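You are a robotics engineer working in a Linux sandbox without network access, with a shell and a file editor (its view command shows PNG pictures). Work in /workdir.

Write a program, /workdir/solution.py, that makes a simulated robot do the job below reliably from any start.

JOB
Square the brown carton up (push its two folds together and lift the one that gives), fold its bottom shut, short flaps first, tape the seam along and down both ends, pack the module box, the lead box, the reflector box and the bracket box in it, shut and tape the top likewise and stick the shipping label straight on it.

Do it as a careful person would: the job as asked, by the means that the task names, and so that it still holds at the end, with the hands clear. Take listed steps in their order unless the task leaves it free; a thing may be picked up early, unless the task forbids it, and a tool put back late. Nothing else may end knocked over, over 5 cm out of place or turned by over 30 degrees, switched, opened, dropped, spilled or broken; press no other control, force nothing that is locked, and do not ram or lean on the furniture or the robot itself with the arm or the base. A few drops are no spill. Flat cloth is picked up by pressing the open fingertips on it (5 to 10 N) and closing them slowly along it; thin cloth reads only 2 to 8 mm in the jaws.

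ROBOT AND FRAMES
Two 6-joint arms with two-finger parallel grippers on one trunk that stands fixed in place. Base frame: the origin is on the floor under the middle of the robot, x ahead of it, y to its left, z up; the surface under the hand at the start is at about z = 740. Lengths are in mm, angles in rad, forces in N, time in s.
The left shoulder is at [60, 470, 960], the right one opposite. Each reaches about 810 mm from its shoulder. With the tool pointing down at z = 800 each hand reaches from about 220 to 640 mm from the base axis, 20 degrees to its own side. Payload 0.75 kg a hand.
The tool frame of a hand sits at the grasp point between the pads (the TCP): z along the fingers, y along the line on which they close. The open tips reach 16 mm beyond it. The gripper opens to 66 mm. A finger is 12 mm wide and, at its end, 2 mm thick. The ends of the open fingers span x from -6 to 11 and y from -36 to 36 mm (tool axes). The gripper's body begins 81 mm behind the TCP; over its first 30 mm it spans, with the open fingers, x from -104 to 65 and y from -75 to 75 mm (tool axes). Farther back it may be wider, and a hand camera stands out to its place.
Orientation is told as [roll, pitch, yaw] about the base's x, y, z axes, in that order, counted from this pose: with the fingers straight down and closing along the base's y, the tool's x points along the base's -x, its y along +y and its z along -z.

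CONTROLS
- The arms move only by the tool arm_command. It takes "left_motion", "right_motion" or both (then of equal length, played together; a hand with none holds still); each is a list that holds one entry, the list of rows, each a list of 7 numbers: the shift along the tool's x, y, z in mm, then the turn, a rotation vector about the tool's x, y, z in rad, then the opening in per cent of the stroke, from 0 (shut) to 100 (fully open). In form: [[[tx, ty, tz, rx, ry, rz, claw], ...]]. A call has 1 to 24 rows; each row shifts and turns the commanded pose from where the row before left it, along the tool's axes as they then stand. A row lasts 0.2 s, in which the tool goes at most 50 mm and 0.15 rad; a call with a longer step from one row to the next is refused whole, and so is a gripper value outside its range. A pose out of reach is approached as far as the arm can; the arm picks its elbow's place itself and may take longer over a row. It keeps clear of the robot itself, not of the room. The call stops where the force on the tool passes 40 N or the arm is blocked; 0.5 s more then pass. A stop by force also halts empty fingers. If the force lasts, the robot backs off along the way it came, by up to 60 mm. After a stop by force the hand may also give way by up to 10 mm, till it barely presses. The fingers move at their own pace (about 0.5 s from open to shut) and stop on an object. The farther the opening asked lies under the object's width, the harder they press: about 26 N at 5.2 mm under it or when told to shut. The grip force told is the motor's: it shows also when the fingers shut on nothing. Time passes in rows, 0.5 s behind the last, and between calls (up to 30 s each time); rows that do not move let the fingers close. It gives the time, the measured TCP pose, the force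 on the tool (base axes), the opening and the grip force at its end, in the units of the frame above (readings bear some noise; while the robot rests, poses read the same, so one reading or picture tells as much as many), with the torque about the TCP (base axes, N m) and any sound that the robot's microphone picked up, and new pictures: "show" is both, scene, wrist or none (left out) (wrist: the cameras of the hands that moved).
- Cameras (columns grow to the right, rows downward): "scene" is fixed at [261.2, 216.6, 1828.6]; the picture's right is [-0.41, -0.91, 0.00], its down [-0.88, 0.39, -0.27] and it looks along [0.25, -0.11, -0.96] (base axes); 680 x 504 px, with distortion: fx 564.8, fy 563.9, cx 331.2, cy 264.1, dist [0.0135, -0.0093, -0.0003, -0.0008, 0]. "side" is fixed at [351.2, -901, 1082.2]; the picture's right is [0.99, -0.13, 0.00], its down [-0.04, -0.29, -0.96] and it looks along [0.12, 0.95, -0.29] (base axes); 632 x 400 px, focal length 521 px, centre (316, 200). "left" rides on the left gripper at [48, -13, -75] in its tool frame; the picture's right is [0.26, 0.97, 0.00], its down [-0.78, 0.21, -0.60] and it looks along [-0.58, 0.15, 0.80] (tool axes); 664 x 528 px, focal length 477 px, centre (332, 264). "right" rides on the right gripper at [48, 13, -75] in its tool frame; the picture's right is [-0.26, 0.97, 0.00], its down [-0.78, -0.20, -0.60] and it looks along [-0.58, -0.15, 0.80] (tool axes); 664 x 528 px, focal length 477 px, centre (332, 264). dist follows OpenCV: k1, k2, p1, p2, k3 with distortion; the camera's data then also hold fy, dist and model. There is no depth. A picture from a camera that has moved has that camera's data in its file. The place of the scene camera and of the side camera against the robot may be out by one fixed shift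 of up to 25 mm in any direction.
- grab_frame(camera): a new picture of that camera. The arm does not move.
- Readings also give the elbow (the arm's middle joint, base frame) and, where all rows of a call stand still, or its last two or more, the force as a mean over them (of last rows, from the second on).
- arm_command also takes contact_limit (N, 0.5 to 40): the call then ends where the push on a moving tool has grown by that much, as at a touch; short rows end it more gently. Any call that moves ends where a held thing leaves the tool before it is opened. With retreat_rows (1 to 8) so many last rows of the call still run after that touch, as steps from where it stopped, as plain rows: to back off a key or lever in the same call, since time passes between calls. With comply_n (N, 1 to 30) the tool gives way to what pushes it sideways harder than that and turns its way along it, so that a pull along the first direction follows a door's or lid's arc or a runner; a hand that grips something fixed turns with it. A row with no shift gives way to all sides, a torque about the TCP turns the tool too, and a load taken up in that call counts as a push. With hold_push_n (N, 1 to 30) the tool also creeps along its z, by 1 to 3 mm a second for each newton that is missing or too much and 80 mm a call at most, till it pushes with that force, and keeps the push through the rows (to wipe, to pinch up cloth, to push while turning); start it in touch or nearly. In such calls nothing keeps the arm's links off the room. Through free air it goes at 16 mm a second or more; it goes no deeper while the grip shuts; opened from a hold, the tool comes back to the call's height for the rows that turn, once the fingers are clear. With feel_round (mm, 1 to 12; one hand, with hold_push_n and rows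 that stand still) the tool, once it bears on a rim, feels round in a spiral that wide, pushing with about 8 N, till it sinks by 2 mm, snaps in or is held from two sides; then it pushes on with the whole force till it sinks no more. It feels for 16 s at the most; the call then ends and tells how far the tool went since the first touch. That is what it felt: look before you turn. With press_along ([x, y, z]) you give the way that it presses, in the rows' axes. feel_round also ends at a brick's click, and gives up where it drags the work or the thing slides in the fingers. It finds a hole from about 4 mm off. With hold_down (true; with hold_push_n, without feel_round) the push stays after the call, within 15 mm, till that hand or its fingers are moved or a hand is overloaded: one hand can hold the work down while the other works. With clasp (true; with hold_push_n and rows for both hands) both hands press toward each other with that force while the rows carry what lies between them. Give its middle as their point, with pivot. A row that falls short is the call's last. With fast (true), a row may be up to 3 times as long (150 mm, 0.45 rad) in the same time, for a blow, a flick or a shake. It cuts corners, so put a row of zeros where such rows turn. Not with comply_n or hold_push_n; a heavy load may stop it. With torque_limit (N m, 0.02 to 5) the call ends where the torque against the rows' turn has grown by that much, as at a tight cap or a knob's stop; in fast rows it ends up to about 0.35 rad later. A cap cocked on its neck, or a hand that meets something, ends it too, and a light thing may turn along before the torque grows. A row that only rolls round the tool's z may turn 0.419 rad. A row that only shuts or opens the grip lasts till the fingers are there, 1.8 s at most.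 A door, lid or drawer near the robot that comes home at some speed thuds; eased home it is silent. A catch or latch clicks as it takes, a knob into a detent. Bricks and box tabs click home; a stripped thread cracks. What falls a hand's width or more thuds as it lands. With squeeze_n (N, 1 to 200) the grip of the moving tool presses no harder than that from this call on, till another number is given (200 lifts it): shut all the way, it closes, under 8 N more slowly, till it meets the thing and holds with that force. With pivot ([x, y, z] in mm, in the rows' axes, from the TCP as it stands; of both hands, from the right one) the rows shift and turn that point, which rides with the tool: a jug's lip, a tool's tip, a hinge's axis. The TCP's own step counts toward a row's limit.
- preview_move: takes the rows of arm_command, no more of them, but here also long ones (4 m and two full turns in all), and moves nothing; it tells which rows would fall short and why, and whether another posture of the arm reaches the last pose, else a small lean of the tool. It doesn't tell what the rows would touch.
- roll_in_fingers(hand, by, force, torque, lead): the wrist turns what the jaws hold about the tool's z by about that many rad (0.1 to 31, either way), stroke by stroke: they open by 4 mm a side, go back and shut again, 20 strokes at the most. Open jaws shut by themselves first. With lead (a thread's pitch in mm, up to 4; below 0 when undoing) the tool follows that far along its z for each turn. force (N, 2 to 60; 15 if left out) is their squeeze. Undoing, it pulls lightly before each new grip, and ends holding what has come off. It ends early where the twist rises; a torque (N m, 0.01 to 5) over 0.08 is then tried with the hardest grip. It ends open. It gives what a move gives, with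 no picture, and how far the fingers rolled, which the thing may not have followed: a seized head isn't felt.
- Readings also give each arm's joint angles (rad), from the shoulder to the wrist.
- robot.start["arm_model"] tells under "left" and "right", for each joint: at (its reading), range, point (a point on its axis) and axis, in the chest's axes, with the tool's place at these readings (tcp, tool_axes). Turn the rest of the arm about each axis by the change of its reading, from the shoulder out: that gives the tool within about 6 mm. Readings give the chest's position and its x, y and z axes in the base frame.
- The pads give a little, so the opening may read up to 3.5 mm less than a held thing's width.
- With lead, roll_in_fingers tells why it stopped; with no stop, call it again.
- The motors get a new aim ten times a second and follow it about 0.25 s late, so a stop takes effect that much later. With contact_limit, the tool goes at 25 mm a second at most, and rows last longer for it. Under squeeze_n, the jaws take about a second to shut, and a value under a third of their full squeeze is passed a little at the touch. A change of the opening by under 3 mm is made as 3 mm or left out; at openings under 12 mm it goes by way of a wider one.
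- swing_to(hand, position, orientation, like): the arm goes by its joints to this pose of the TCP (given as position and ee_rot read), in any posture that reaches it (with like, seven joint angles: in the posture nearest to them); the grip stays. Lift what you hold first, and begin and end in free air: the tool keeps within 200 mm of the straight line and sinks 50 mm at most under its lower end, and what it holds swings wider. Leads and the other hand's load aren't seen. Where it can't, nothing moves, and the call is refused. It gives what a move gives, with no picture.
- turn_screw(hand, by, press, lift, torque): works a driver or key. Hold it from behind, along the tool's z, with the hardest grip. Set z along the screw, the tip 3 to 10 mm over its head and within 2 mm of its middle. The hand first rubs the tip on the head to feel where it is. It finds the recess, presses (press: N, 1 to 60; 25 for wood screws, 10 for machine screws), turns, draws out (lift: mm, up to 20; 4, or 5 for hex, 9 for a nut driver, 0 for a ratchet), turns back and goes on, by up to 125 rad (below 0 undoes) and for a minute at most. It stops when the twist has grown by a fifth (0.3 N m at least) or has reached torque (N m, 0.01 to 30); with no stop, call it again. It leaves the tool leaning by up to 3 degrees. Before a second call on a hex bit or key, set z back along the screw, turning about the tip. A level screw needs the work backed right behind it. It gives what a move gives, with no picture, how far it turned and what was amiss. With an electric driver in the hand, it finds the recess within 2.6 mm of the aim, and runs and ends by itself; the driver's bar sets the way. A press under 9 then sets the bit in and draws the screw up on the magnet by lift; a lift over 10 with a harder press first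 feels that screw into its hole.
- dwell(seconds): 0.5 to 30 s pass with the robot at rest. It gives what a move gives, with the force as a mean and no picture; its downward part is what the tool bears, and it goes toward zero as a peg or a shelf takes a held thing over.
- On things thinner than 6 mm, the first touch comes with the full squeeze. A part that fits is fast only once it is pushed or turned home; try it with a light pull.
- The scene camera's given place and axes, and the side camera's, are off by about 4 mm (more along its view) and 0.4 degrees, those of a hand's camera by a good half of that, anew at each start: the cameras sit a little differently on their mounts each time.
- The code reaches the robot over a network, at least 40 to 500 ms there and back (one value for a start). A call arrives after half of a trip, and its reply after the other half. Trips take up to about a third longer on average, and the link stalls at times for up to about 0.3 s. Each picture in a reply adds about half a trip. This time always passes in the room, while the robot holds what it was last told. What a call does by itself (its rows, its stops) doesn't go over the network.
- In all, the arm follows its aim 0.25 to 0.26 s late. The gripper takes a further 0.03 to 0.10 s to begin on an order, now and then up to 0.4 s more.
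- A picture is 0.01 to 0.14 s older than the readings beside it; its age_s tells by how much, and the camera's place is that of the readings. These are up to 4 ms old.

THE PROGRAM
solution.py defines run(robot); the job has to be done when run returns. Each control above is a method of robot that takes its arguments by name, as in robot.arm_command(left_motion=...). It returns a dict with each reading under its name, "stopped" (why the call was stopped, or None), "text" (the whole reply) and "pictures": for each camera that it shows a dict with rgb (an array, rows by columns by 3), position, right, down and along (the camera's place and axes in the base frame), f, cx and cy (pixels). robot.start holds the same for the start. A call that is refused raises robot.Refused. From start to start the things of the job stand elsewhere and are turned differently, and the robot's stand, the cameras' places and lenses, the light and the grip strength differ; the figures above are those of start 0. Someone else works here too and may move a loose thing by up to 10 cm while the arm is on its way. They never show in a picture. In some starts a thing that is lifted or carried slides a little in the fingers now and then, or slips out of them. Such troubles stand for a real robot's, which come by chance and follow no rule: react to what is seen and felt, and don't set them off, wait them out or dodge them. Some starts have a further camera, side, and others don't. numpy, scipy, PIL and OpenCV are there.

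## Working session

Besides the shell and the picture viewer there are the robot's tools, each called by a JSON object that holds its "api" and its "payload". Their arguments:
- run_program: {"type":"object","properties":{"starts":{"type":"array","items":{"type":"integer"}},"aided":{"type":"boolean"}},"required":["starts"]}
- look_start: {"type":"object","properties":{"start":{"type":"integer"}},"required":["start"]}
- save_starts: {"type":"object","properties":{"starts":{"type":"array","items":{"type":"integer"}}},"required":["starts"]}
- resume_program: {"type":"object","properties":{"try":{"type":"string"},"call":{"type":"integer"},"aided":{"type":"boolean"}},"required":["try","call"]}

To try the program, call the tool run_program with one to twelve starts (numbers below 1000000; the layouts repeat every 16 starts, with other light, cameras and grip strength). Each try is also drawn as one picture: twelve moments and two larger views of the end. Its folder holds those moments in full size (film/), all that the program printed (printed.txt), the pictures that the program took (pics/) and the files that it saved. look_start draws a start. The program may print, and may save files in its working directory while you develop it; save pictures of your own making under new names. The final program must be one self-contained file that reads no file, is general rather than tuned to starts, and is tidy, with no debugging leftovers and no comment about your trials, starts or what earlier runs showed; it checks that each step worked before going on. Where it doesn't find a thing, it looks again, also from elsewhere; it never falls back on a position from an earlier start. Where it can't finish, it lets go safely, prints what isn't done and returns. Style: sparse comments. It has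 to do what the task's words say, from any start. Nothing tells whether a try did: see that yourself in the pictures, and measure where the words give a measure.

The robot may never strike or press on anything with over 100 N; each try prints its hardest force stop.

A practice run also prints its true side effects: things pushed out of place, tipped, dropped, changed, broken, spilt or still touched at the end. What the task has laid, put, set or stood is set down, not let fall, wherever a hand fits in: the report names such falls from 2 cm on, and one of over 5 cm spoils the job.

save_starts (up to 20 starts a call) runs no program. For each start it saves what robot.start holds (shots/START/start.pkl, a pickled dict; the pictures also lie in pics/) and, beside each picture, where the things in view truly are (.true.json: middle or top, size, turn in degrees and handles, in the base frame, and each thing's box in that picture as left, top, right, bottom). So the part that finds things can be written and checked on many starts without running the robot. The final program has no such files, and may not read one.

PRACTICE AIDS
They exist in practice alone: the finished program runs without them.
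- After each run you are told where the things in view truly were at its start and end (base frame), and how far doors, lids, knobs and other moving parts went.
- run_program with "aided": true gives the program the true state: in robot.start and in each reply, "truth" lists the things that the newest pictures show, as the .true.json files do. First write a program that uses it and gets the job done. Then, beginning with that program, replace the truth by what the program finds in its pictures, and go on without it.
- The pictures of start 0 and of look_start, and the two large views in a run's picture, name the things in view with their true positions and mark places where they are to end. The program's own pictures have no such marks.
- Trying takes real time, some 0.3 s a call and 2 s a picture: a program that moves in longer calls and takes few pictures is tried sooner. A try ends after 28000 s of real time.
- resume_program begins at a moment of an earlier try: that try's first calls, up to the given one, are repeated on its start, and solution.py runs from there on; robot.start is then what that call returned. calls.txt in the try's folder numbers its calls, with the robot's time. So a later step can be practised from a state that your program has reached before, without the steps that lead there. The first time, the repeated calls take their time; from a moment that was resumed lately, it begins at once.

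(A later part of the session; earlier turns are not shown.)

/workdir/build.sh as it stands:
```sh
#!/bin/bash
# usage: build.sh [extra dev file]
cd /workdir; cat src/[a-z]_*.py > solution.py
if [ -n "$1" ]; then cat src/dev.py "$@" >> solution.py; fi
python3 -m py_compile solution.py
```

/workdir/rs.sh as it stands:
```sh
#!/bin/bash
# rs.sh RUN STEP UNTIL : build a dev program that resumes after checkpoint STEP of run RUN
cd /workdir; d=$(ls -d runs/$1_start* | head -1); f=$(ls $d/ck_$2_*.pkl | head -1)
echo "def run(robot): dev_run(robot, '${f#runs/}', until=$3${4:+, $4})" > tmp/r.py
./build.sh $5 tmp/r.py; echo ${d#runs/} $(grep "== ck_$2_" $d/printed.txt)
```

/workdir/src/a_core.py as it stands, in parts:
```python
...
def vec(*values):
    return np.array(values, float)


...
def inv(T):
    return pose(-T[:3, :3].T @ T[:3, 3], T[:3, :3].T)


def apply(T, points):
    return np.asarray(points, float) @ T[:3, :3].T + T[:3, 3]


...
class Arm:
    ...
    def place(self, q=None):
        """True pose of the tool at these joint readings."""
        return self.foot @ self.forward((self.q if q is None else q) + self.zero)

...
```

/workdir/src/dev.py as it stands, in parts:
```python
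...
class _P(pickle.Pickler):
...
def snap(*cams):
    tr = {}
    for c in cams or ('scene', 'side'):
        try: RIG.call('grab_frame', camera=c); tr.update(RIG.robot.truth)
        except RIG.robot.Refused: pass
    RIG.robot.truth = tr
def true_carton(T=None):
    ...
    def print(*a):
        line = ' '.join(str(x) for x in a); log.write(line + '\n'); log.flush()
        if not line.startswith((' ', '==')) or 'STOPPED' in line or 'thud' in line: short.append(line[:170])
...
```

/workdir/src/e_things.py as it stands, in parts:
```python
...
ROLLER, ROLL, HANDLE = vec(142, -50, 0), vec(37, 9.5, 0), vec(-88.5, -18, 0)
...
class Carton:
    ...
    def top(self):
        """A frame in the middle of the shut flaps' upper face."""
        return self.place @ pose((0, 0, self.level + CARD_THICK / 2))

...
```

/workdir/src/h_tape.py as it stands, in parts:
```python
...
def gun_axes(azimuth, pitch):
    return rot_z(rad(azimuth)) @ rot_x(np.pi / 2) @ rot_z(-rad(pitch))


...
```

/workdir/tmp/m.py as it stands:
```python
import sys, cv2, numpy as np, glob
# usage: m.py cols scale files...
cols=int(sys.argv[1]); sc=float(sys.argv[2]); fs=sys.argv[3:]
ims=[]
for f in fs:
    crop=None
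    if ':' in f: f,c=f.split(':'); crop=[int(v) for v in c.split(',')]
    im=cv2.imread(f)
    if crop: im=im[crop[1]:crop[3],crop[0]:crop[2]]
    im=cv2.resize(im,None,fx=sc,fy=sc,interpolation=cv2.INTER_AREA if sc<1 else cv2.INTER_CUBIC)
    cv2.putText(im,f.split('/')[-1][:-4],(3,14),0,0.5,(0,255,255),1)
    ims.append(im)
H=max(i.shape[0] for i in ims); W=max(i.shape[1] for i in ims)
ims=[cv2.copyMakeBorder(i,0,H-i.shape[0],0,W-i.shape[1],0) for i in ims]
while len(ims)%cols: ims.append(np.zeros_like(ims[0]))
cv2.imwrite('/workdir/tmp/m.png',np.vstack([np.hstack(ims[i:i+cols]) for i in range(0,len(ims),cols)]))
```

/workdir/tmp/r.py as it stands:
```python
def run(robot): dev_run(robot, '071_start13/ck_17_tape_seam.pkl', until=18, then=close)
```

{"api": "run_program", "payload": {"starts": [1,2,9,12], "aided": true}}

```text
start 1: the program ran to its end; ended at 852 s after 323 calls; force stops 0; side effects: wp carton left is still touched; wp gun is still touched; picture: runs/078_start1/film.png
truly, at the start (base frame, mm): brown carton middle [475.0, 155.0, 742.0], turned -90.0 degrees; module box middle [365.0, 415.0, 758.0], turned -88.0 degrees; brown carton inside top [430.0, 155.0, 818.0], turned -90.0 degrees; lead box middle [509.0, 433.0, 755.0], turned -116.0 degrees; reflector box middle [497.0, 560.0, 751.0], turned -174.0 degrees; bracket box middle [362.0, -408.0, 756.0], turned 43.0 degrees; shipping label middle [605.0, 370.0, 815.0], turned -90.0 degrees; brown carton back bottom flap middle [386.0, 5.0, 751.0], turned to 0.0 degrees (shut 90.0, open 0.0); brown carton back wall middle [475.0, 5.0, 751.0], turned to 178.0 degrees (shut 90.0, open 0.0); brown carton front bottom flap middle [386.0, 155.0, 742.0], turned to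 0.0 degrees (shut 90.0, open 0.0); brown carton left bottom flap middle [390.0, 190.0, 748.0], turned to 0.0 degrees (shut 90.0, open 0.0); label feeder middle [631.0, 370.0, 777.0], turned -90.0 degrees; brown carton left wall middle [475.0, 190.0, 748.0], turned to 2.0 degrees (shut 90.0, open 0.0); brown carton back top flap middle [564.0, 5.0, 751.0], turned to 0.0 degrees (shut 90.0, open 0.0); red tape gun middle [504.0, -209.0, 769.0], turned 0.0 degrees; brown carton left top flap middle [560.0, 190.0, 748.0], turned to 0.0 degrees (shut 90.0, open 0.0)
truly, at the end (base frame, mm): brown carton middle [276.0, -19.0, 866.0], turned -24.0 degrees; module box middle [365.0, 415.0, 758.0], turned -88.0 degrees; brown carton inside top [308.0, 51.0, 911.0], turned -24.0 degrees; lead box middle [509.0, 433.0, 755.0], turned -116.0 degrees; reflector box middle [497.0, 560.0, 751.0], turned -174.0 degrees; bracket box middle [362.0, -408.0, 756.0], turned 43.0 degrees; shipping label middle [605.0, 370.0, 815.0], turned -90.0 degrees; red tape gun middle [221.0, -14.0, 1141.0], turned 6.0 degrees; brown carton left bottom flap middle [243.0, 79.0, 913.0], turned to 90.0 degrees (shut 90.0, open 0.0); brown carton front bottom flap middle [292.0, 15.0, 917.0], turned to 90.3 degrees (shut 90.0, open 0.0); brown carton back bottom flap middle [329.0, 83.0, 917.0], turned to 90.1 degrees (shut 90.0, open 0.0); brown carton left wall middle [208.0, 96.0, 866.0], turned to 87.8 degrees (shut 90.0, open 0.0); brown carton right bottom flap middle [378.0, 20.0, 913.0], turned to 90.0 degrees (shut 90.0, open 0.0); brown carton back wall middle [344.0, 118.0, 866.0], turned to 92.2 degrees (shut 90.0, open 0.0); brown carton right wall middle [412.0, 3.0, 866.0], turned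 to 87.8 degrees (shut 90.0, open 0.0); brown carton left top flap middle [208.0, 96.0, 782.0], turned to 0.0 degrees (shut 90.0, open 0.0)
truly, parts that move: brown carton back bottom flap turns from 90 (shut) to 0 (open) degrees: 0 at the start, -7.2 to 90.3 on the way, 90.1 at the end; brown carton back wall turns from 90 (shut) to 0 (open) degrees: 178 at the start, 66.8 to 178 on the way, 92.2 at the end; brown carton front bottom flap turns from 90 (shut) to 0 (open) degrees: 0 at the start, -0.2 to 90.3 on the way, 90.3 at the end; brown carton left bottom flap turns from 90 (shut) to 0 (open) degrees: 0 at the start, 0 to 140.6 on the way, 90 at the end; brown carton left wall turns from 90 (shut) to 0 (open) degrees: 2 at the start, 2 to 113.2 on the way, 87.8 at the end; brown carton back top flap turns from 90 (shut) to 0 (open) degrees: 0 at the start, -0.4 to 2.5 on the way, -0.3 at the end; brown carton left top flap turns from 90 (shut) to 0 (open) degrees: 0 at the start, 0 to 0 on the way, 0 at the end; brown carton front top flap turns from 90 (shut) to 0 (open) degrees: 0 at the start, -1.2 to 4 on the way, 1.3 at the end
tape seam: the tape does not run along the seam and down both ends
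   #311 arm_command: heard: rip, rip | stopped in row 19 (right hand): the arm was blocked; the commanded pose is now the measured one | STOPPED stopped in row 19 (right 
tape seam: stopped in row 19 (right hand): the arm was blocked; the commanded pose is now the measured one
tape seam: the other arm is in the left arm's way
GAVE UP Failed("the other arm is in the left arm's way") ['tape_seam:2090', 'lay_tape:2030', 'go:1183', 'travel:619', 'check:20']
end [321] | true [310.  50. 866.] az -24 axis [   0    0 -100] th 88 bb=90 fb=90 lb=90 rb=90

start 2: the program ran to its end; ended at 823 s after 309 calls; force stops 0; side effects: none; picture: runs/078_start2/film.png
truly, at the start (base frame, mm): brown carton middle [434.0, 128.0, 742.0], turned -108.0 degrees; module box middle [379.0, 539.0, 758.0], turned 88.0 degrees; brown carton inside top [391.0, 142.0, 818.0], turned -108.0 degrees; lead box middle [351.0, 355.0, 755.0], turned -70.0 degrees; reflector box middle [652.0, 462.0, 751.0], turned 18.0 degrees; bracket box middle [300.0, -324.0, 756.0], turned 22.0 degrees; shipping label middle [594.0, 327.0, 815.0], turned -119.0 degrees; brown carton back bottom flap middle [304.0, 12.0, 751.0], turned to 0.0 degrees (shut 90.0, open 0.0); brown carton right bottom flap middle [297.0, -23.0, 744.0], turned to -0.0 degrees (shut 90.0, open 0.0); brown carton back wall middle [388.0, -15.0, 751.0], turned to 178.0 degrees (shut 90.0, open 0.0); brown carton front bottom flap middle [349.0, 155.0, 742.0], turned to 0.0 degrees (shut 90.0, open 0.0); brown carton left bottom flap middle [364.0, 187.0, 748.0], turned to 0.0 degrees (shut 90.0, open 0.0); brown carton back top flap middle [473.0, -42.0, 751.0], turned to 0.0 degrees (shut 90.0, open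 0.0); brown carton left wall middle [445.0, 162.0, 748.0], turned to 2.0 degrees (shut 90.0, open 0.0); brown carton front top flap middle [519.0, 101.0, 742.0], turned to 0.0 degrees (shut 90.0, open 0.0); brown carton left top flap middle [525.0, 136.0, 748.0], turned to 0.0 degrees (shut 90.0, open 0.0)
truly, at the end (base frame, mm): brown carton middle [282.0, -139.0, 866.0], turned -33.0 degrees; module box middle [379.0, 539.0, 758.0], turned 88.0 degrees; brown carton inside top [323.0, -74.0, 911.0], turned -33.0 degrees; lead box middle [351.0, 355.0, 755.0], turned -70.0 degrees; reflector box middle [652.0, 462.0, 751.0], turned 18.0 degrees; bracket box middle [300.0, -324.0, 756.0], turned 22.0 degrees; shipping label middle [594.0, 327.0, 815.0], turned -119.0 degrees
truly, parts that move: brown carton back bottom flap turns from 90 (shut) to 0 (open) degrees: 0 at the start, -6.1 to 90.3 on the way, 52.3 at the end; brown carton right bottom flap turns from 90 (shut) to 0 (open) degrees: -0 at the start, -0 to 141.2 on the way, 87.2 at the end; brown carton back wall turns from 90 (shut) to 0 (open) degrees: 178 at the start, 63.7 to 178 on the way, 90.2 at the end; brown carton front bottom flap turns from 90 (shut) to 0 (open) degrees: 0 at the start, -0.6 to 90.3 on the way, 52.4 at the end; brown carton left bottom flap turns from 90 (shut) to 0 (open) degrees: 0 at the start, 0 to 141 on the way, 87.2 at the end; brown carton back top flap turns from 90 (shut) to 0 (open) degrees: 0 at the start, -6.6 to 0.6 on the way, -0.9 at the end; brown carton left wall turns from 90 (shut) to 0 (open) degrees: 2 at the start, 2 to 116.3 on the way, 89.8 at the end; brown carton front top flap turns from 90 (shut) to 0 (open) degrees: 0 at the start, 0 to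 6.6 on the way, 6.2 at the end
tape seam: the tape does not run along the seam and down both ends
tape seam: the right hand finds no way to get there
tape seam: the right hand finds no way to get there
GAVE UP Failed('the right hand finds no way to get there') ['tape_seam:2089', 'take_gun:1996', 'plan_gun:1957', 'rate:496', 'check:20']
end [307] | true [([282.0, -139.0, 866.0], -33.0, 90)]

start 9: the program ran to its end; ended at 967 s after 395 calls; force stops 0; side effects: none; picture: runs/078_start9/film.png
truly, at the start (base frame, mm): brown carton middle [430.0, 44.0, 742.0], turned -101.0 degrees; module box middle [310.0, 286.0, 758.0], turned 111.0 degrees; brown carton inside top [386.0, 52.0, 818.0], turned -101.0 degrees; lead box middle [417.0, 284.0, 755.0], turned -106.0 degrees; reflector box middle [403.0, 440.0, 751.0], turned -19.0 degrees; bracket box middle [435.0, -485.0, 756.0], turned 88.0 degrees; shipping label middle [600.0, 293.0, 815.0], turned -91.0 degrees; brown carton back bottom flap middle [315.0, -87.0, 751.0], turned to 0.0 degrees (shut 90.0, open 0.0); label feeder middle [626.0, 292.0, 777.0], turned -91.0 degrees; brown carton right bottom flap middle [312.0, -123.0, 744.0], turned to -0.0 degrees (shut 90.0, open 0.0); brown carton left bottom flap middle [352.0, 94.0, 748.0], turned to 0.0 degrees (shut 90.0, open 0.0); brown carton front bottom flap middle [342.0, 60.0, 742.0], turned to 0.0 degrees (shut 90.0, open 0.0); brown carton back wall middle [402.0, -104.0, 751.0], turned to 178.0 degrees (shut 90.0, open 0.0); brown carton left wall middle [436.0, 78.0, 748.0], turned to 2.0 degrees (shut 90.0, open 0.0); brown carton right wall middle [396.0, -138.0, 744.0], turned to 2.0 degrees (shut 90.0,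 open 0.0); brown carton left top flap middle [519.0, 63.0, 748.0], turned to 0.0 degrees (shut 90.0, open 0.0)
truly, at the end (base frame, mm): brown carton middle [395.0, -37.0, 792.0], turned 170.0 degrees; module box middle [310.0, 286.0, 758.0], turned 111.0 degrees; brown carton inside top [409.0, 39.0, 748.0], turned 170.0 degrees; lead box middle [417.0, 284.0, 755.0], turned -106.0 degrees; reflector box middle [403.0, 440.0, 751.0], turned -19.0 degrees; bracket box middle [435.0, -485.0, 756.0], turned 88.0 degrees; shipping label middle [600.0, 293.0, 815.0], turned -91.0 degrees; brown carton back top flap middle [424.0, 147.0, 864.0], turned to -57.3 degrees (shut 90.0, open 0.0); brown carton back wall middle [418.0, 115.0, 792.0], turned to 91.7 degrees (shut 90.0, open 0.0); brown carton right top flap middle [297.0, 59.0, 877.0], turned to -0.0 degrees (shut 90.0, open 0.0); brown carton right wall middle [297.0, 59.0, 792.0], turned to 88.3 degrees (shut 90.0, open 0.0); brown carton back bottom flap middle [411.0, 77.0, 742.0], turned to 90.0 degrees (shut 90.0, open 0.0); brown carton right bottom flap middle [334.0, 53.0, 746.0], turned to 89.8 degrees (shut 90.0, open 0.0); label feeder middle [626.0, 292.0, 777.0], turned -91.0 degrees; brown carton front bottom flap middle [402.0, 1.0, 742.0], turned to 90.1 degrees (shut 90.0, open 0.0); brown carton left bottom flap middle [479.0, 25.0, 746.0], turned to 89.8 degrees (shut 90.0, open 0.0)
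truly, parts that move: brown carton back bottom flap turns from 90 (shut) to 0 (open) degrees: 0 at the start, -8 to 90.3 on the way, 90 at the end; brown carton right bottom flap turns from 90 (shut) to 0 (open) degrees: -0 at the start, -0 to 140.2 on the way, 89.8 at the end; brown carton left bottom flap turns from 90 (shut) to 0 (open) degrees: 0 at the start, 0 to 142.5 on the way, 89.8 at the end; brown carton front bottom flap turns from 90 (shut) to 0 (open) degrees: 0 at the start, -0.2 to 90.3 on the way, 90.1 at the end; brown carton back wall turns from 90 (shut) to 0 (open) degrees: 178 at the start, 64.9 to 178 on the way, 91.7 at the end; brown carton left wall turns from 90 (shut) to 0 (open) degrees: 2 at the start, 2 to 115.1 on the way, 88.3 at the end; brown carton right wall turns from 90 (shut) to 0 (open) degrees: 2 at the start, 2 to 115.1 on the way, 88.3 at the end; brown carton left top flap turns from 90 (shut) to 0 (open) degrees: 0 at the start, 0 to 0 on the way, 0 at the end
pack: the module box was moved
pack: the module box was moved
pack: the module box was moved
GAVE UP Failed('the module box was moved') ['pack:2256', 'pick:2234', 'check:20']
end [393] | true [407.  39. 792.] az -10 axis [  0   0 100] th 88 bb=90 bt=-57 fb=90 lb=90 rb=90

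start 12: the program ran to its end; ended at 1025 s after 416 calls; force stops 0; side effects: none; picture: runs/078_start12/film.png
truly, at the start (base frame, mm): brown carton middle [428.0, 97.0, 742.0], turned -71.0 degrees; module box middle [378.0, 320.0, 758.0], turned -80.0 degrees; brown carton inside top [386.0, 82.0, 818.0], turned -71.0 degrees; lead box middle [484.0, 361.0, 755.0], turned -14.0 degrees; reflector box middle [497.0, 474.0, 751.0], turned 7.0 degrees; bracket box middle [534.0, -449.0, 756.0], turned -41.0 degrees; shipping label middle [637.0, 297.0, 815.0], turned -79.0 degrees; brown carton back bottom flap middle [394.0, -74.0, 751.0], turned to 0.0 degrees (shut 90.0, open 0.0); brown carton right bottom flap middle [409.0, -106.0, 744.0], turned to -0.0 degrees (shut 90.0, open 0.0); brown carton back wall middle [478.0, -44.0, 751.0], turned to 178.0 degrees (shut 90.0, open 0.0); brown carton front bottom flap middle [345.0, 68.0, 742.0], turned to 0.0 degrees (shut 90.0, open 0.0); brown carton right wall middle [490.0, -78.0, 744.0], turned to 2.0 degrees (shut 90.0, open 0.0); brown carton left bottom flap middle [337.0, 102.0, 748.0], turned to 0.0 degrees (shut 90.0, open 0.0); brown carton left wall middle [417.0, 130.0, 748.0], turned to 2.0 degrees (shut 90.0, open 0.0); brown carton back top flap middle [562.0, -15.0, 751.0], turned to 0.0 degrees (shut 90.0, open 0.0); brown carton right top flap middle [570.0, -49.0, 744.0], turned to -0.0 degrees (shut 90.0, open 0.0)
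truly, at the end (base frame, mm): brown carton middle [356.0, -80.0, 866.0], turned -37.0 degrees; module box middle [378.0, 320.0, 758.0], turned -80.0 degrees; brown carton inside top [402.0, -19.0, 911.0], turned -37.0 degrees; lead box middle [484.0, 361.0, 755.0], turned -14.0 degrees; reflector box middle [497.0, 474.0, 751.0], turned 7.0 degrees; bracket box middle [534.0, -449.0, 756.0], turned -41.0 degrees; shipping label middle [637.0, 297.0, 815.0], turned -79.0 degrees; brown carton left wall middle [314.0, 49.0, 866.0], turned to 89.6 degrees (shut 90.0, open 0.0); brown carton left bottom flap middle [344.0, 26.0, 913.0], turned to 90.0 degrees (shut 90.0, open 0.0); brown carton back bottom flap middle [426.0, 11.0, 917.0], turned to 90.3 degrees (shut 90.0, open 0.0); brown carton left top flap middle [314.0, 49.0, 782.0], turned to 0.0 degrees (shut 90.0, open 0.0); brown carton back wall middle [450.0, 42.0, 866.0], turned to 90.4 degrees (shut 90.0, open 0.0); brown carton front bottom flap middle [379.0, -49.0, 917.0], turned to 90.3 degrees (shut 90.0, open 0.0); brown carton back top flap middle [450.0, 42.0, 778.0], turned to 0.1 degrees (shut 90.0, open 0.0); brown carton right bottom flap middle [461.0, -64.0, 913.0], turned to 90.0 degrees (shut 90.0, open 0.0); brown carton front top flap middle [356.0, -79.0, 778.0], turned to 1.3 degrees (shut 90.0, open 0.0)
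truly, parts that move: brown carton back bottom flap turns from 90 (shut) to 0 (open) degrees: 0 at the start, -7.1 to 90.4 on the way, 90.3 at the end; brown carton right bottom flap turns from 90 (shut) to 0 (open) degrees: -0 at the start, -0 to 140.6 on the way, 90 at the end; brown carton back wall turns from 90 (shut) to 0 (open) degrees: 178 at the start, 66.4 to 178 on the way, 90.4 at the end; brown carton front bottom flap turns from 90 (shut) to 0 (open) degrees: 0 at the start, -0.4 to 90.5 on the way, 90.3 at the end; brown carton right wall turns from 90 (shut) to 0 (open) degrees: 2 at the start, 2 to 113.6 on the way, 89.6 at the end; brown carton left bottom flap turns from 90 (shut) to 0 (open) degrees: 0 at the start, 0 to 142.6 on the way, 90 at the end; brown carton left wall turns from 90 (shut) to 0 (open) degrees: 2 at the start, 2 to 113.6 on the way, 89.6 at the end; brown carton back top flap turns from 90 (shut) to 0 (open) degrees: 0 at the start, -1.9 to 2.4 on the way, 0.1 at the end
tape seam: the tape does not run along the seam and down both ends
tape seam: the tape does not run along the seam and down both ends
tape seam: the tape does not run along the seam and down both ends
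GAVE UP Failed('the tape does not run along the seam and down both ends') ['tape_seam:2093', 'check:20']
end [413] | true [403. -19. 866.] az -37 axis [   0    0 -100] th 90 bb=90 fb=90 lb=90 rb=90
```

```bash
cd /workdir; for s in 1 2 9 12; do echo "=== $s"; sed -n '/ck_06/,$p' runs/078_start$s/log.txt | cut -c1-170 | head -42; done
```

```text
=== 1
== ck_06_fold_long_flaps: call 206 t 628 cpu 16
  survey [213] [391. -14.] az -30 177 th 90 short 88 long 54 | true [([354.0, -78.0, 866.0], -31.0, 90)]
  glance [218] | true [395. -13. 866.] az -30 axis [   0    0 -100] th 88 bb=53 fb=53 lb=88 rb=88
  glance [229] | true [395. -13. 866.] az -30 axis [   0    0 -100] th 88 bb=53 fb=53 lb=88 rb=88
   #231 swing_to REFUSED it found no way there; nothing moved
   #235 arm_command: heard: rip, rip
   #236 arm_command: heard: rip
   #237 arm_command: heard: rip, rip, rip
   #251 arm_command: heard: rip, rip, rip
   #252 arm_command: heard: rip, rip
   #253 arm_command: heard: snap
  survey [272] [392. -15.] az -30 177 th 90 short 88 long 79 | true [([354.0, -78.0, 866.0], -30.0, 90)]
tape seam: the tape does not run along the seam and down both ends
  survey [274] [392. -15.] az -30 177 th 90 short 88 long 79 | true [([354.0, -78.0, 866.0], -30.0, 90)]
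  glance [278] | true [395. -13. 866.] az -30 axis [   0    0 -100] th 88 bb=90 fb=90 lb=90 rb=90
  glance [289] | true [395. -13. 866.] az -30 axis [   0    0 -100] th 88 bb=90 fb=90 lb=90 rb=90
   #291 swing_to REFUSED it found no way there; nothing moved
   #296 arm_command: heard: rip
   #309 arm_command: heard: rip
   #310 arm_command: heard: snap, rip, rip, rip
   #311 arm_command: heard: rip, rip | stopped in row 19 (right hand): the arm was blocked; the commanded pose is now the measured one | STOPPED stopped in row 19 (right 
tape seam: stopped in row 19 (right hand): the arm was blocked; the commanded pose is now the measured one
   #313 arm_command: heard: rip
  survey [317] [307.  48.] az -24 177 th 90 short 88 long 76 | true [310.  50. 866.] az -24 axis [   0    0 -100] th 88 bb=90 fb=90 lb=90 rb=90
tape seam: the other arm is in the left arm's way
GAVE UP Failed("the other arm is in the left arm's way") ['tape_seam:2090', 'lay_tape:2030', 'go:1183', 'travel:619', 'check:20']
== ck_failed: call 319 t 852 cpu 20
end [321] | true [310.  50. 866.] az -24 axis [   0    0 -100] th 88 bb=90 fb=90 lb=90 rb=90
=== 2
== ck_06_fold_long_flaps: call 223 t 670 cpu 19
  survey [230] [385. -16.] az -31 177 th 90 short 88 long 60 | true [([338.0, -79.0, 866.0], -30.0, 90)]
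  glance [235] | true [379. -14. 866.] az -30 axis [   0    0 -100] th 88 bb=53 fb=53 ft=2 lb=88 rb=88
  glance [247] | true [379. -14. 866.] az -31 axis [   0    0 -100] th 88 bb=53 fb=53 lb=88 rb=88
   #249 swing_to REFUSED it found no way there; nothing moved
   #273 swing_to REFUSED it found no way there; nothing moved
  survey [289] [328. -74.] az -33 177 th 90 short 88 long 58 | true [([282.0, -139.0, 866.0], -33.0, 90)]
tape seam: the tape does not run along the seam and down both ends
  survey [298] [328. -74.] az -33 177 th 90 short 88 long 58 | true [324. -74. 866.] az -32 axis [   0    0 -100] th 90 bb=52 fb=52 ft=6 lb=87 rb=87
tape seam: the right hand finds no way to get there
  survey [305] [328. -74.] az -33 177 th 90 short 88 long 58 | true [324. -74. 866.] az -32 axis [   0    0 -100] th 90 bb=52 fb=52 ft=6 lb=87 rb=87
tape seam: the right hand finds no way to get there
GAVE UP Failed('the right hand finds no way to get there') ['tape_seam:2089', 'take_gun:1996', 'plan_gun:1957', 'rate:496', 'check:20']
== ck_failed: call 305 t 822 cpu 23
end [307] | true [([282.0, -139.0, 866.0], -33.0, 90)]
=== 9
== ck_06_fold_long_flaps: call 223 t 663 cpu 19
  survey [230] [382. -14.] az -32 177 th 90 short 88 long 56 | true [([343.0, -77.0, 866.0], -32.0, 90)]
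  glance [234] | true [385. -12. 866.] az -32 axis [   0    0 -100] th 88 bb=53 fb=53 lb=88 rb=88
  glance [244] | true [385. -12. 866.] az -32 axis [   0    0 -100] th 88 bb=53 fb=53 lb=88 rb=88
   #248 swing_to REFUSED it found no way there; nothing moved
   #251 arm_command: heard: rip, rip
   #252 arm_command: heard: rip
   #253 arm_command: heard: rip, rip, rip
   #267 arm_command: heard: rip, rip, rip
   #268 arm_command: heard: rip, rip
   #269 arm_command: heard: snap
   #273 swing_to REFUSED it found no way there; nothing moved
  survey [288] [381. -14.] az -32 177 th 90 short 88 long 89 | true [([343.0, -77.0, 866.0], -31.0, 90)]
== ck_07_tape_seam: call 300 t 808 cpu 21
  survey [306] [381. -14.] az -32 177 th 90 short 88 long 90 | true [([343.0, -77.0, 866.0], -31.0, 90)]
  glance [315] | true [384. -12. 866.] az -31 axis [   0    0 -100] th 88 bb=90 fb=90 lb=90 rb=90
  survey [323] [404.  39.] az -10 177 th 90 short 88 long 90 | true [([391.0, -34.0, 866.0], -10.0, 90)]
  glance [333] | true [406.  42. 866.] az -10 axis [   0    0 -100] th 88 bb=90 fb=90 lb=90 rb=90
  survey [347] [407.  41.] az -10 177 th 90 short 88 long 90 | true [([398.0, -32.0, 792.0], 170.0, 90)]
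== ck_08_turn_over: call 348 t 896 cpu 23
  survey [349] [406.  41.] az -10 103 th 90 short 0 long 1 | true [([398.0, -32.0, 792.0], 170.0, 90)]
  glance [358] | true [410.  44. 792.] az -10 axis [  0   0 100] th 88 bb=90 fb=90
  survey [369] [403.  37.] az -10 103 th 90 short 0 long -57 | true [([395.0, -37.0, 792.0], 170.0, 90)]
== ck_09_spread_flaps: call 369 t 940 cpu 24
  survey [370] [403.  37.] az -10 103 th 90 short 0 long -57 | true [([395.0, -37.0, 792.0], 170.0, 90)]
pack: the module box was moved
  survey [379] [403.  36.] az -10 103 th 90 short 0 long -57 | true [([395.0, -37.0, 792.0], 170.0, 90)]
pack: the module box was moved
  survey [387] [403.  37.] az -10 103 th 90 short 0 long -57 | true [([395.0, -37.0, 792.0], 170.0, 90)]
pack: the module box was moved
GAVE UP Failed('the module box was moved') ['pack:2256', 'pick:2234', 'check:20']
== ck_failed: call 391 t 966 cpu 26
end [393] | true [407.  39. 792.] az -10 axis [  0   0 100] th 88 bb=90 bt=-57 fb=90 lb=90 rb=90
=== 12
== ck_06_fold_long_flaps: call 228 t 667 cpu 23
  survey [235] [399. -15.] az -38 177 th 90 short 88 long 58 | true [([346.0, -72.0, 866.0], -38.0, 90)]
  glance [239] | true [395. -13. 866.] az -38 axis [   0    0 -100] th 88 bb=53 fb=53 rb=88
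  glance [250] | true [396. -13. 866.] az -38 axis [   0    0 -100] th 88 bb=53 fb=53 lb=88 rb=88
   #253 swing_to REFUSED it found no way there; nothing moved
   #270 arm_command: heard: rip
   #271 arm_command: heard: snap
  survey [289] [403. -19.] az -38 177 th 90 short 88 long 58 | true [([355.0, -79.0, 866.0], -38.0, 90)] tape gun [ 569.2 -263.8  -20.8]
tape seam: the tape does not run along the seam and down both ends
  survey [291] [403. -19.] az -38 177 th 90 short 88 long 58 | true [([355.0, -79.0, 866.0], -38.0, 90)]
  glance [294] | true [400. -17. 866.] az -38 axis [   0    0 -100] th 92 bb=53 fb=53 rb=89
  glance [303] | true [400. -17. 866.] az -38 axis [   0    0 -100] th 92 bb=53 fb=53 lb=89 rb=89
   #306 swing_to REFUSED it found no way there; nothing moved
   #310 arm_command: heard: rip
   #311 arm_command: heard: rip, rip, rip
   #321 arm_command: heard: rip, rip, rip
   #323 arm_command: heard: snap
  survey [341] [405. -20.] az -37 177 th 90 short 88 long 80 | true [([355.0, -79.0, 866.0], -37.0, 90)] tape gun [ 583.4 -266.9  -21. ]
tape seam: the tape does not run along the seam and down both ends
  survey [352] [405. -20.] az -37 177 th 90 short 88 long 78 | true [([355.0, -79.0, 866.0], -37.0, 90)]
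  glance [355] | true [403. -18. 866.] az -38 axis [   0    0 -100] th 90 bb=90 fb=90 lb=90 rb=90
  glance [366] | true [403. -18. 866.] az -38 axis [   0    0 -100] th 90 bb=90 fb=90 lb=90 rb=90
   #369 swing_to REFUSED it found no way there; nothing moved
   #372 arm_command: heard: rip
   #373 arm_command: heard: rip
   #374 arm_command: heard: rip, rip, rip
   #384 arm_command: heard: rip, rip, rip
   #386 arm_command: heard: snap
  survey [404] [406. -21.] az -37 177 th 90 short 88 long 74 | true [([356.0, -80.0, 866.0], -37.0, 90)]
tape seam: the tape does not run along the seam and down both ends
GAVE UP Failed('the tape does not run along the seam and down both ends') ['tape_seam:2093', 'check:20']
== ck_failed: call 411 t 1024 cpu 28
end [413] | true [403. -19. 866.] az -37 axis [   0    0 -100] th 90 bb=90 fb=90 lb=90 rb=90
```

```bash
cd /workdir && for s in 1 2 12; do ls runs/078_start$s/pics/*.png | xargs -n1 basename | tail -22 | tr '\n' ' '; echo; done
```

```text
139_scene.png 147_scene.png 155_scene.png 162_scene.png 170_scene.png 171_scene.png 179_scene.png 202_scene.png 210_scene.png 220_scene.png 227_scene.png 247_scene.png 252_scene.png 263_scene.png 309_scene.png 310_scene.png 311_scene.png 315_scene.png 326_scene.png 356_scene.png 359_scene.png 360_side.png 
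160_scene.png 168_scene.png 176_scene.png 183_scene.png 191_scene.png 192_scene.png 200_scene.png 223_scene.png 231_scene.png 243_scene.png 250_scene.png 269_scene.png 274_scene.png 286_scene.png 332_scene.png 333_scene.png 334_scene.png 339_right.png 342_scene.png 346_right.png 349_scene.png 350_side.png 
235_scene.png 247_scene.png 254_scene.png 273_scene.png 277_scene.png 288_scene.png 330_scene.png 331_scene.png 332_scene.png 335_scene.png 344_scene.png 384_scene.png 385_scene.png 391_left.png 395_scene.png 398_scene.png 409_scene.png 449_scene.png 450_scene.png 456_left.png 457_scene.png 458_side.png 
```

```bash
cd /workdir && C=":260,170,600,420"; python3 tmp/m.py 4 1 runs/078_start1/pics/{263,310}_scene.png$C runs/078_start2/pics/{286,333}_scene.png$C runs/078_start12/pics/{288,331,385,450}_scene.png$C runs/078_start12/pics/{391,456}_left.png:150,150,490,400 runs/078_start9/pics/$(ls runs/078_start9/pics | grep left.png | tail -1):150,50,490,300  runs/078_start1/pics/360_side.png:100,20,440,270
```

```text
(no output)
```

View /workdir/tmp/m.png

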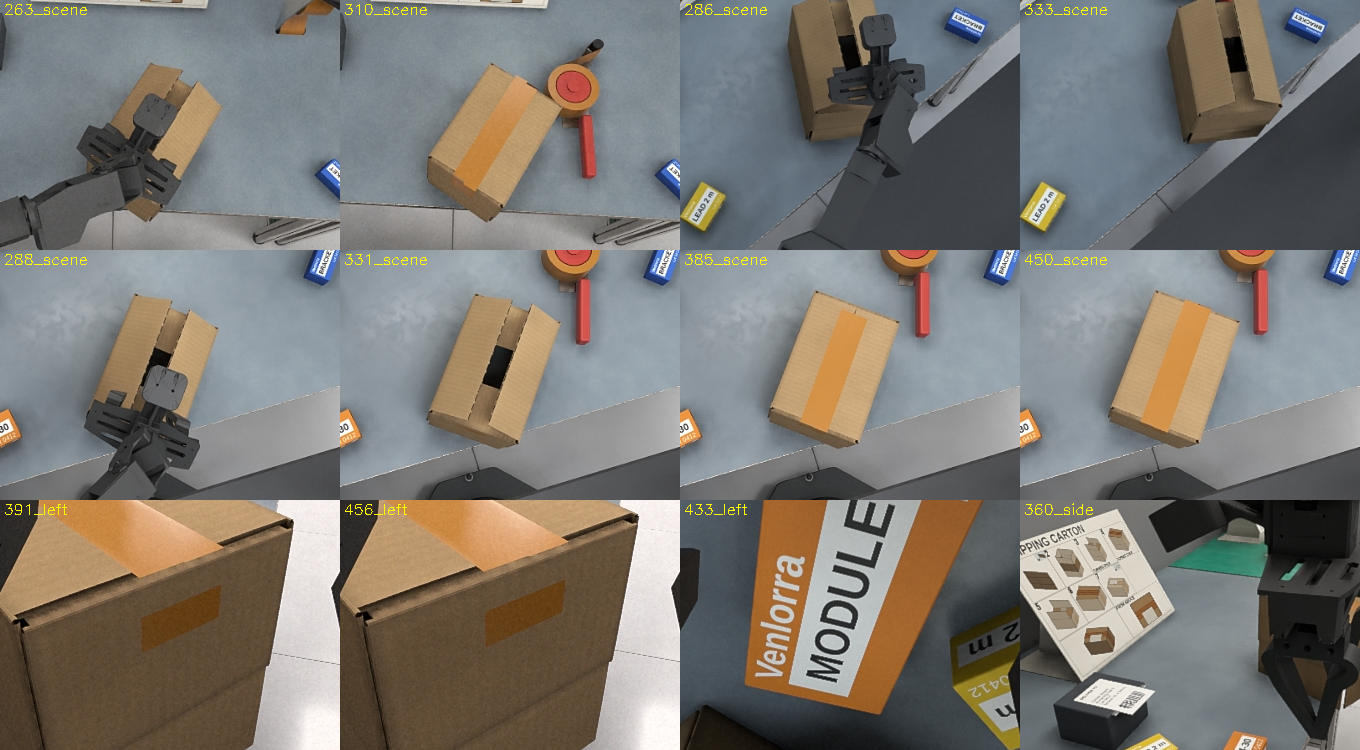

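```bash
cd /workdir && cat tmp/x1.py; grep -n "grip" runs/078_start2/calls.txt | head -3; python3 - <<'E'
import pickle
for s in (1,2,9,12,13):
    st=pickle.load(open(f'shots/{s}/start.pkl','rb')); print(s, list(st['pictures']), st['text'][:0])
E
```

```text
_roll = roll_along
def gun_truth(job):
    snap('side'); t = RIG.robot.truth.get('red tape gun'); top = inv(job.carton.top())
    E = top @ RIG.right.place() @ inv(job.held[RIG.right][1]); out = f'roller {apply(E, ROLLER)} pitch {np.degrees(np.arctan2(-E[2, 0], E[0, 0])):.0f}'
    if t and t.get('handles'):
        c = apply(top, t['centre']); d = c - apply(top, t['handles'][0]); p = np.degrees(np.arctan2(-d[2], d[0])) + 10.3
        out += f' true pitch {p:.0f} roller {c + gun_axes(0, p) @ ROLLER}'
    return out + f" F {job.carton.place[:3, :3].T @ RIG.robot.last['right_contact_force']}"
def roll_along(job, steps):
    cuts = (1, 9, 18, 23, 27, 33, 99) if steps[0][0] > 0 else (21, 32, 36, 42, 48, 53, 57, 61, 99)
    for a, b in zip((0, *cuts), cuts):
        _roll(job, steps[a:b]); print('  ', vec(*steps[a:b][-1]), gun_truth(job))
def run(robot): dev_run(robot, '069_start13/ck_16_fold_long_flaps.pkl', until=17, tries=1)
1 ['scene', 'right', 'left', 'side'] 
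2 ['scene', 'right', 'left', 'side'] 
9 ['scene', 'right', 'left', 'side'] 
12 ['scene', 'right', 'left', 'side'] 
13 ['scene', 'right', 'left', 'side'] 
```

```bash
cd /workdir && cat > tmp/x1.py <<'E'
_roll = roll_along
def gun_truth(job):
    snap('side', 'right'); t = RIG.robot.truth.get('red tape gun'); top = inv(job.carton.top())
    E = top @ RIG.right.place() @ inv(job.held[RIG.right][1]); out = f'roller {apply(E, ROLLER)} p {np.degrees(np.arctan2(-E[2, 0], E[0, 0])):.0f}'
    if t and t.get('handles'):
        c = apply(top, t['centre']); d = c - apply(top, t['handles'][0]); p = np.degrees(np.arctan2(-d[2], d[0])) + 10.3
        out += f' true p {p:.0f} {c + gun_axes(0, p) @ ROLLER}'
    C = true_carton()[0]
    if C is not None: out += f' carton {apply(top, C[:3, 3])[:2]}'
    return out + f" F {job.carton.place[:3, :3].T @ RIG.robot.last['right_contact_force']} w {RIG.right.width} g {RIG.robot.last['right_gripper_force']}"
def roll_along(job, steps):
    cuts = (1, 9, 17, 22, 27, 31, 35, 99) if steps[0][0] > 0 else (21, 32, 36, 45, 54, 62, 99)
    for a, b in zip((0, *cuts), cuts):
        _roll(job, steps[a:b]); print('  ', vec(*steps[a:b][-1]).round().astype(int), gun_truth(job))
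E
./rs.sh 078 06 7 tries=1 tmp/x1.py; echo "def run(robot): dev_run(robot, '078_start2/ck_06_fold_long_flaps.pkl', until=7, tries=1)" > tmp/r.py; ./build.sh tmp/x1.py tmp/r.py
```

```text
078_start1
```

{"api": "resume_program", "payload": {"try": "078_start2", "call": 223, "aided": true}}

```text
start 2: the program ran to its end; ended at 818 s after 109 calls; force stops 0; side effects: none; picture: runs/079_start2/film.png
truly, at the start (base frame, mm): brown carton middle [434.0, 128.0, 742.0], turned -108.0 degrees; module box middle [379.0, 539.0, 758.0], turned 88.0 degrees; brown carton inside top [391.0, 142.0, 818.0], turned -108.0 degrees; lead box middle [351.0, 355.0, 755.0], turned -70.0 degrees; reflector box middle [652.0, 462.0, 751.0], turned 18.0 degrees; bracket box middle [300.0, -324.0, 756.0], turned 22.0 degrees; shipping label middle [594.0, 327.0, 815.0], turned -119.0 degrees; brown carton back bottom flap middle [304.0, 12.0, 751.0], turned to 0.0 degrees (shut 90.0, open 0.0); brown carton right bottom flap middle [297.0, -23.0, 744.0], turned to -0.0 degrees (shut 90.0, open 0.0); brown carton back wall middle [388.0, -15.0, 751.0], turned to 178.0 degrees (shut 90.0, open 0.0); brown carton front bottom flap middle [349.0, 155.0, 742.0], turned to 0.0 degrees (shut 90.0, open 0.0); brown carton left bottom flap middle [364.0, 187.0, 748.0], turned to 0.0 degrees (shut 90.0, open 0.0); brown carton back top flap middle [473.0, -42.0, 751.0], turned to 0.0 degrees (shut 90.0, open 0.0); brown carton left wall middle [445.0, 162.0, 748.0], turned to 2.0 degrees (shut 90.0, open 0.0); brown carton front top flap middle [519.0, 101.0, 742.0], turned to 0.0 degrees (shut 90.0, open 0.0); brown carton left top flap middle [525.0,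 136.0, 748.0], turned to 0.0 degrees (shut 90.0, open 0.0)
truly, at the end (base frame, mm): brown carton middle [281.0, -129.0, 866.0], turned -36.0 degrees; module box middle [379.0, 539.0, 758.0], turned 88.0 degrees; brown carton inside top [326.0, -66.0, 911.0], turned -36.0 degrees; lead box middle [351.0, 355.0, 755.0], turned -70.0 degrees; reflector box middle [652.0, 462.0, 751.0], turned 18.0 degrees; bracket box middle [300.0, -324.0, 756.0], turned 22.0 degrees; shipping label middle [594.0, 327.0, 815.0], turned -119.0 degrees
truly, parts that move: brown carton back bottom flap turns from 90 (shut) to 0 (open) degrees: 0 at the start, -6.1 to 90.3 on the way, 53 at the end; brown carton right bottom flap turns from 90 (shut) to 0 (open) degrees: -0 at the start, -0 to 141.2 on the way, 88.8 at the end; brown carton back wall turns from 90 (shut) to 0 (open) degrees: 178 at the start, 63.7 to 178 on the way, 92.6 at the end; brown carton front bottom flap turns from 90 (shut) to 0 (open) degrees: 0 at the start, -0.6 to 90.3 on the way, 52.9 at the end; brown carton left bottom flap turns from 90 (shut) to 0 (open) degrees: 0 at the start, 0 to 141 on the way, 88.8 at the end; brown carton back top flap turns from 90 (shut) to 0 (open) degrees: 0 at the start, -0.6 to 1.5 on the way, -0.4 at the end; brown carton left wall turns from 90 (shut) to 0 (open) degrees: 2 at the start, 2 to 116.3 on the way, 87.4 at the end; brown carton front top flap turns from 90 (shut) to 0 (open) degrees: 0 at the start, 0 to 3.3 on the way, 2.7 at the end
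rton [-5.6 -2. ] F [ -6.7 -10.5  -2.7] w 21.9 g 21.3
   [117 -42 120  10   0] roller [102.5   2.1 -47.1] p 121 true p 112 [122.2  19.  -67.2] carton [-5.7 -1.6] F [11.4  9.9 -7.9] w 23.6 g 21.4
   [117 -12 110  10   0] roller [ 97.6   1.1 -16.3] p 112 true p 102 [122.1  18.3 -33.2] carton [-5.8 -1.5] F [11.   9.5 -7.7] w 23.8 g 21.1
   [123   0 102   0   0] roller [121.1  -1.7  -5.4] p 102 true p 100 [123.8  12.3 -12.5] carton [-5.8 -1.5] F [ 6.7  9.4 -6.2] w 21.9 g 21.4
   [123  22  98   0   0] roller [120.4  -1.5  16.9] p 99 true p 97 [122.9  12.4  11. ] carton [-5.8 -1.5] F [  1.4   0.4 -10.8] w 21.9 g 20.9
   [107  24  96   0   0] roller [105.6  -0.1  19.6] p 96 true p 94 [108.9  13.5  13.5] carton [-5.8 -1.5] F [ 6.  10.5 -5.2] w 21.9 g 21.0
   [103  10  94   0   6] roller [113.6  -3.    7.1] p 93 true p 91 [116.1   9.4   1.1] carton [-5.8 -1.5] F [8.2 9.  1.8] w 21.9 g 20.7
   [ 0 10 88  0  6] roller [-0.3 -3.3  8.4] p 88 true p 89 [-6.2 17.5  2.3] carton [-5.6 -1.4] F [1.4 5.2 0.1] w 22.2 g 20.8
   [-113   10   36    0    6] roller [-117.5   -4.5   -6.7] p 38 true p 38 [-113.    11.6  -11.9] carton [-18.7 -70.6] F [ 5.4 -8.1 -3.7] w 21.9 g 20.2
   [-135   -8   32    0    0] roller [-136.     0.4   -9.2] p 33 true p 31 [-128.8   12.9  -11.4] carton [-18.7 -70.6] F [-1.9  1.9  0.5] w 21.9 g 20.2
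   [-117  -10   32   -9    0] roller [-93.2   0.7 -12.5] p 30 true p 29 [-84.9  17.3 -13.5] carton [-18.7 -70.6] F [-6.2 10.4 -8.5] w 21.9 g 20.6
   [-117  -40   32   -9    0] roller [-93.5   0.9 -36.8] p 30 true p 29 [-85.5  16.4 -38.5] carton [-18.7 -70.6] F [-1.2  3.   0.2] w 21.9 g 19.9
   [-119  -48   52   -4    0] roller [-107.3    0.6  -51.1] p 51 true p 50 [-101.3   13.9  -57.5] carton [-18.7 -70.6] F [-5.3  9.3 -8.2] w 21.9 g 20.2
   [-158  -48   68    0    0] roller [-159.    -0.6  -54.2] p 68 true p 67 [-155.6   12.7  -62. ] carton [-20.8 -73.4] F [-4.5  9.6 -8.3] w 21.9 g 20.1
   [-218  -55   85    0    0] roller [-220.8    1.5  -54.7] p 85 true p 85 [-220.8   12.5  -63.7] carton [-21.1 -74.2] F [ 0.8  0.5 -0.4] w 21.9 g 20.8
   #311 swing_to REFUSED it found no way there; nothing moved
  survey [327] [332. -69.] az -36 177 th 90 short 88 long 60 | true [([281.0, -129.0, 866.0], -36.0, 90)]
tape seam: the tape does not run along the seam and down both ends
GAVE UP Failed('the tape does not run along the seam and down both ends') ['tape_seam:2093', 'check:20']
== ck_failed: call 328 t 816 cpu 4
end [330] | true [([281.0, -129.0, 866.0], -36.0, 90)]
```

```bash
cd /workdir && head -8 runs/079_start2/printed.txt | cut -c1-200; R=($(ls runs/079_start2/pics/*right.png | tail -15)); S=($(ls runs/079_start2/pics/*side.png | tail -16)); python3 tmp/m.py 3 0.68 ${R[0]} ${R[1]} ${R[2]} ${R[6]} ${R[7]} ${R[8]} ${S[1]} ${S[7]} ${S[8]}
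```

```text
  survey [230] [385. -16.] az -31 177 th 90 short 88 long 61 | true [([338.0, -79.0, 866.0], -30.0, 90)]
  glance [235] | true [379. -14. 866.] az -30 axis [   0    0 -100] th 88 bb=53 fb=53 ft=2 lb=88 rb=88
  glance [247] | true [379. -14. 866.] az -31 axis [   0    0 -100] th 88 bb=53 fb=53 ft=2 lb=88 rb=88
   #249 swing_to REFUSED it found no way there; nothing moved
   [149 -42 120   0   0] roller [147.7  -0.3 -41.8] p 120 true p 119 [147.9  13.2 -45.5] carton [-5.6 -2. ] F [ -6.7 -10.5  -2.7] w 21.9 g 21.3
   [117 -42 120  10   0] roller [102.5   2.1 -47.1] p 121 true p 112 [122.2  19.  -67.2] carton [-5.7 -1.6] F [11.4  9.9 -7.9] w 23.6 g 21.4
   [117 -12 110  10   0] roller [ 97.6   1.1 -16.3] p 112 true p 102 [122.1  18.3 -33.2] carton [-5.8 -1.5] F [11.   9.5 -7.7] w 23.8 g 21.1
   [123   0 102   0   0] roller [121.1  -1.7  -5.4] p 102 true p 100 [123.8  12.3 -12.5] carton [-5.8 -1.5] F [ 6.7  9.4 -6.2] w 21.9 g 21.4
```

View /workdir/tmp/m.png

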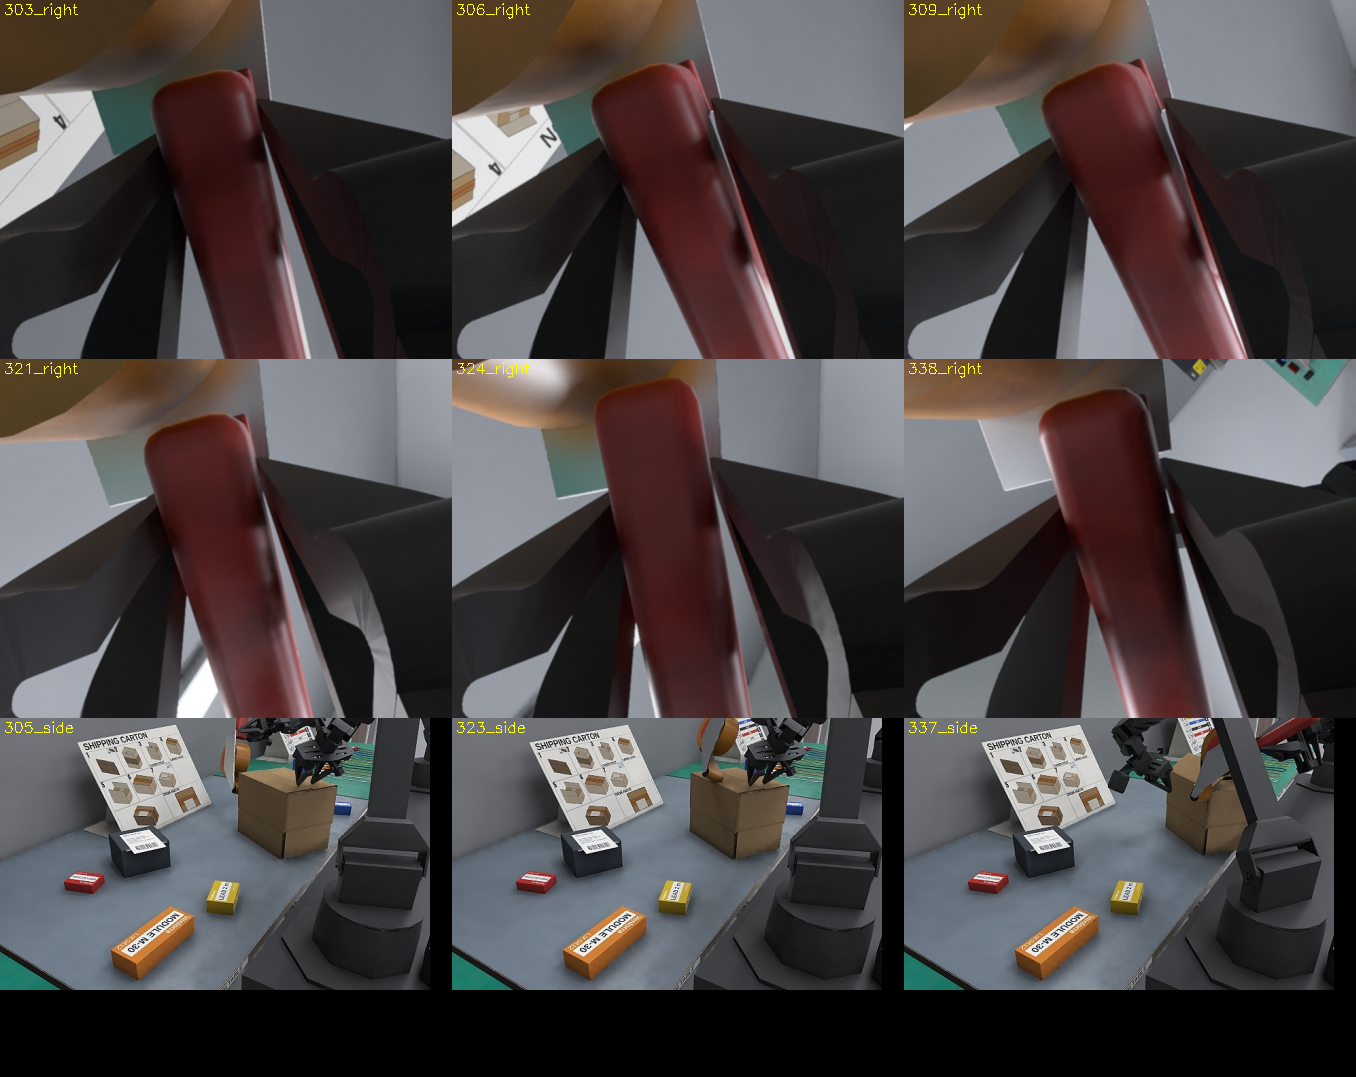

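```bash
cd /workdir && ls runs/079_start2/pics | tail -5; ls runs/079_start2/pics | grep -c true; head -c 600 runs/079_start2/pics/323_side.json; python3 tmp/m.py 2 3 runs/079_start2/pics/{305,320,323}_side.png:300,0,520,140  runs/079_start2/pics/337_side.png:340,0,560,140
```

```text
379_scene.png
380_scene.json
380_scene.png
381_side.json
381_side.png
0
{"position": [9.8, 929.2, 1189.0], "right": [-0.8478, -0.5303, 0.0], "down": [-0.2352, 0.376, -0.8963], "along": [0.4753, -0.7599, -0.4435], "f": 549.5, "cx": 316.0, "cy": 200.0, "age_s": 0.024}
```

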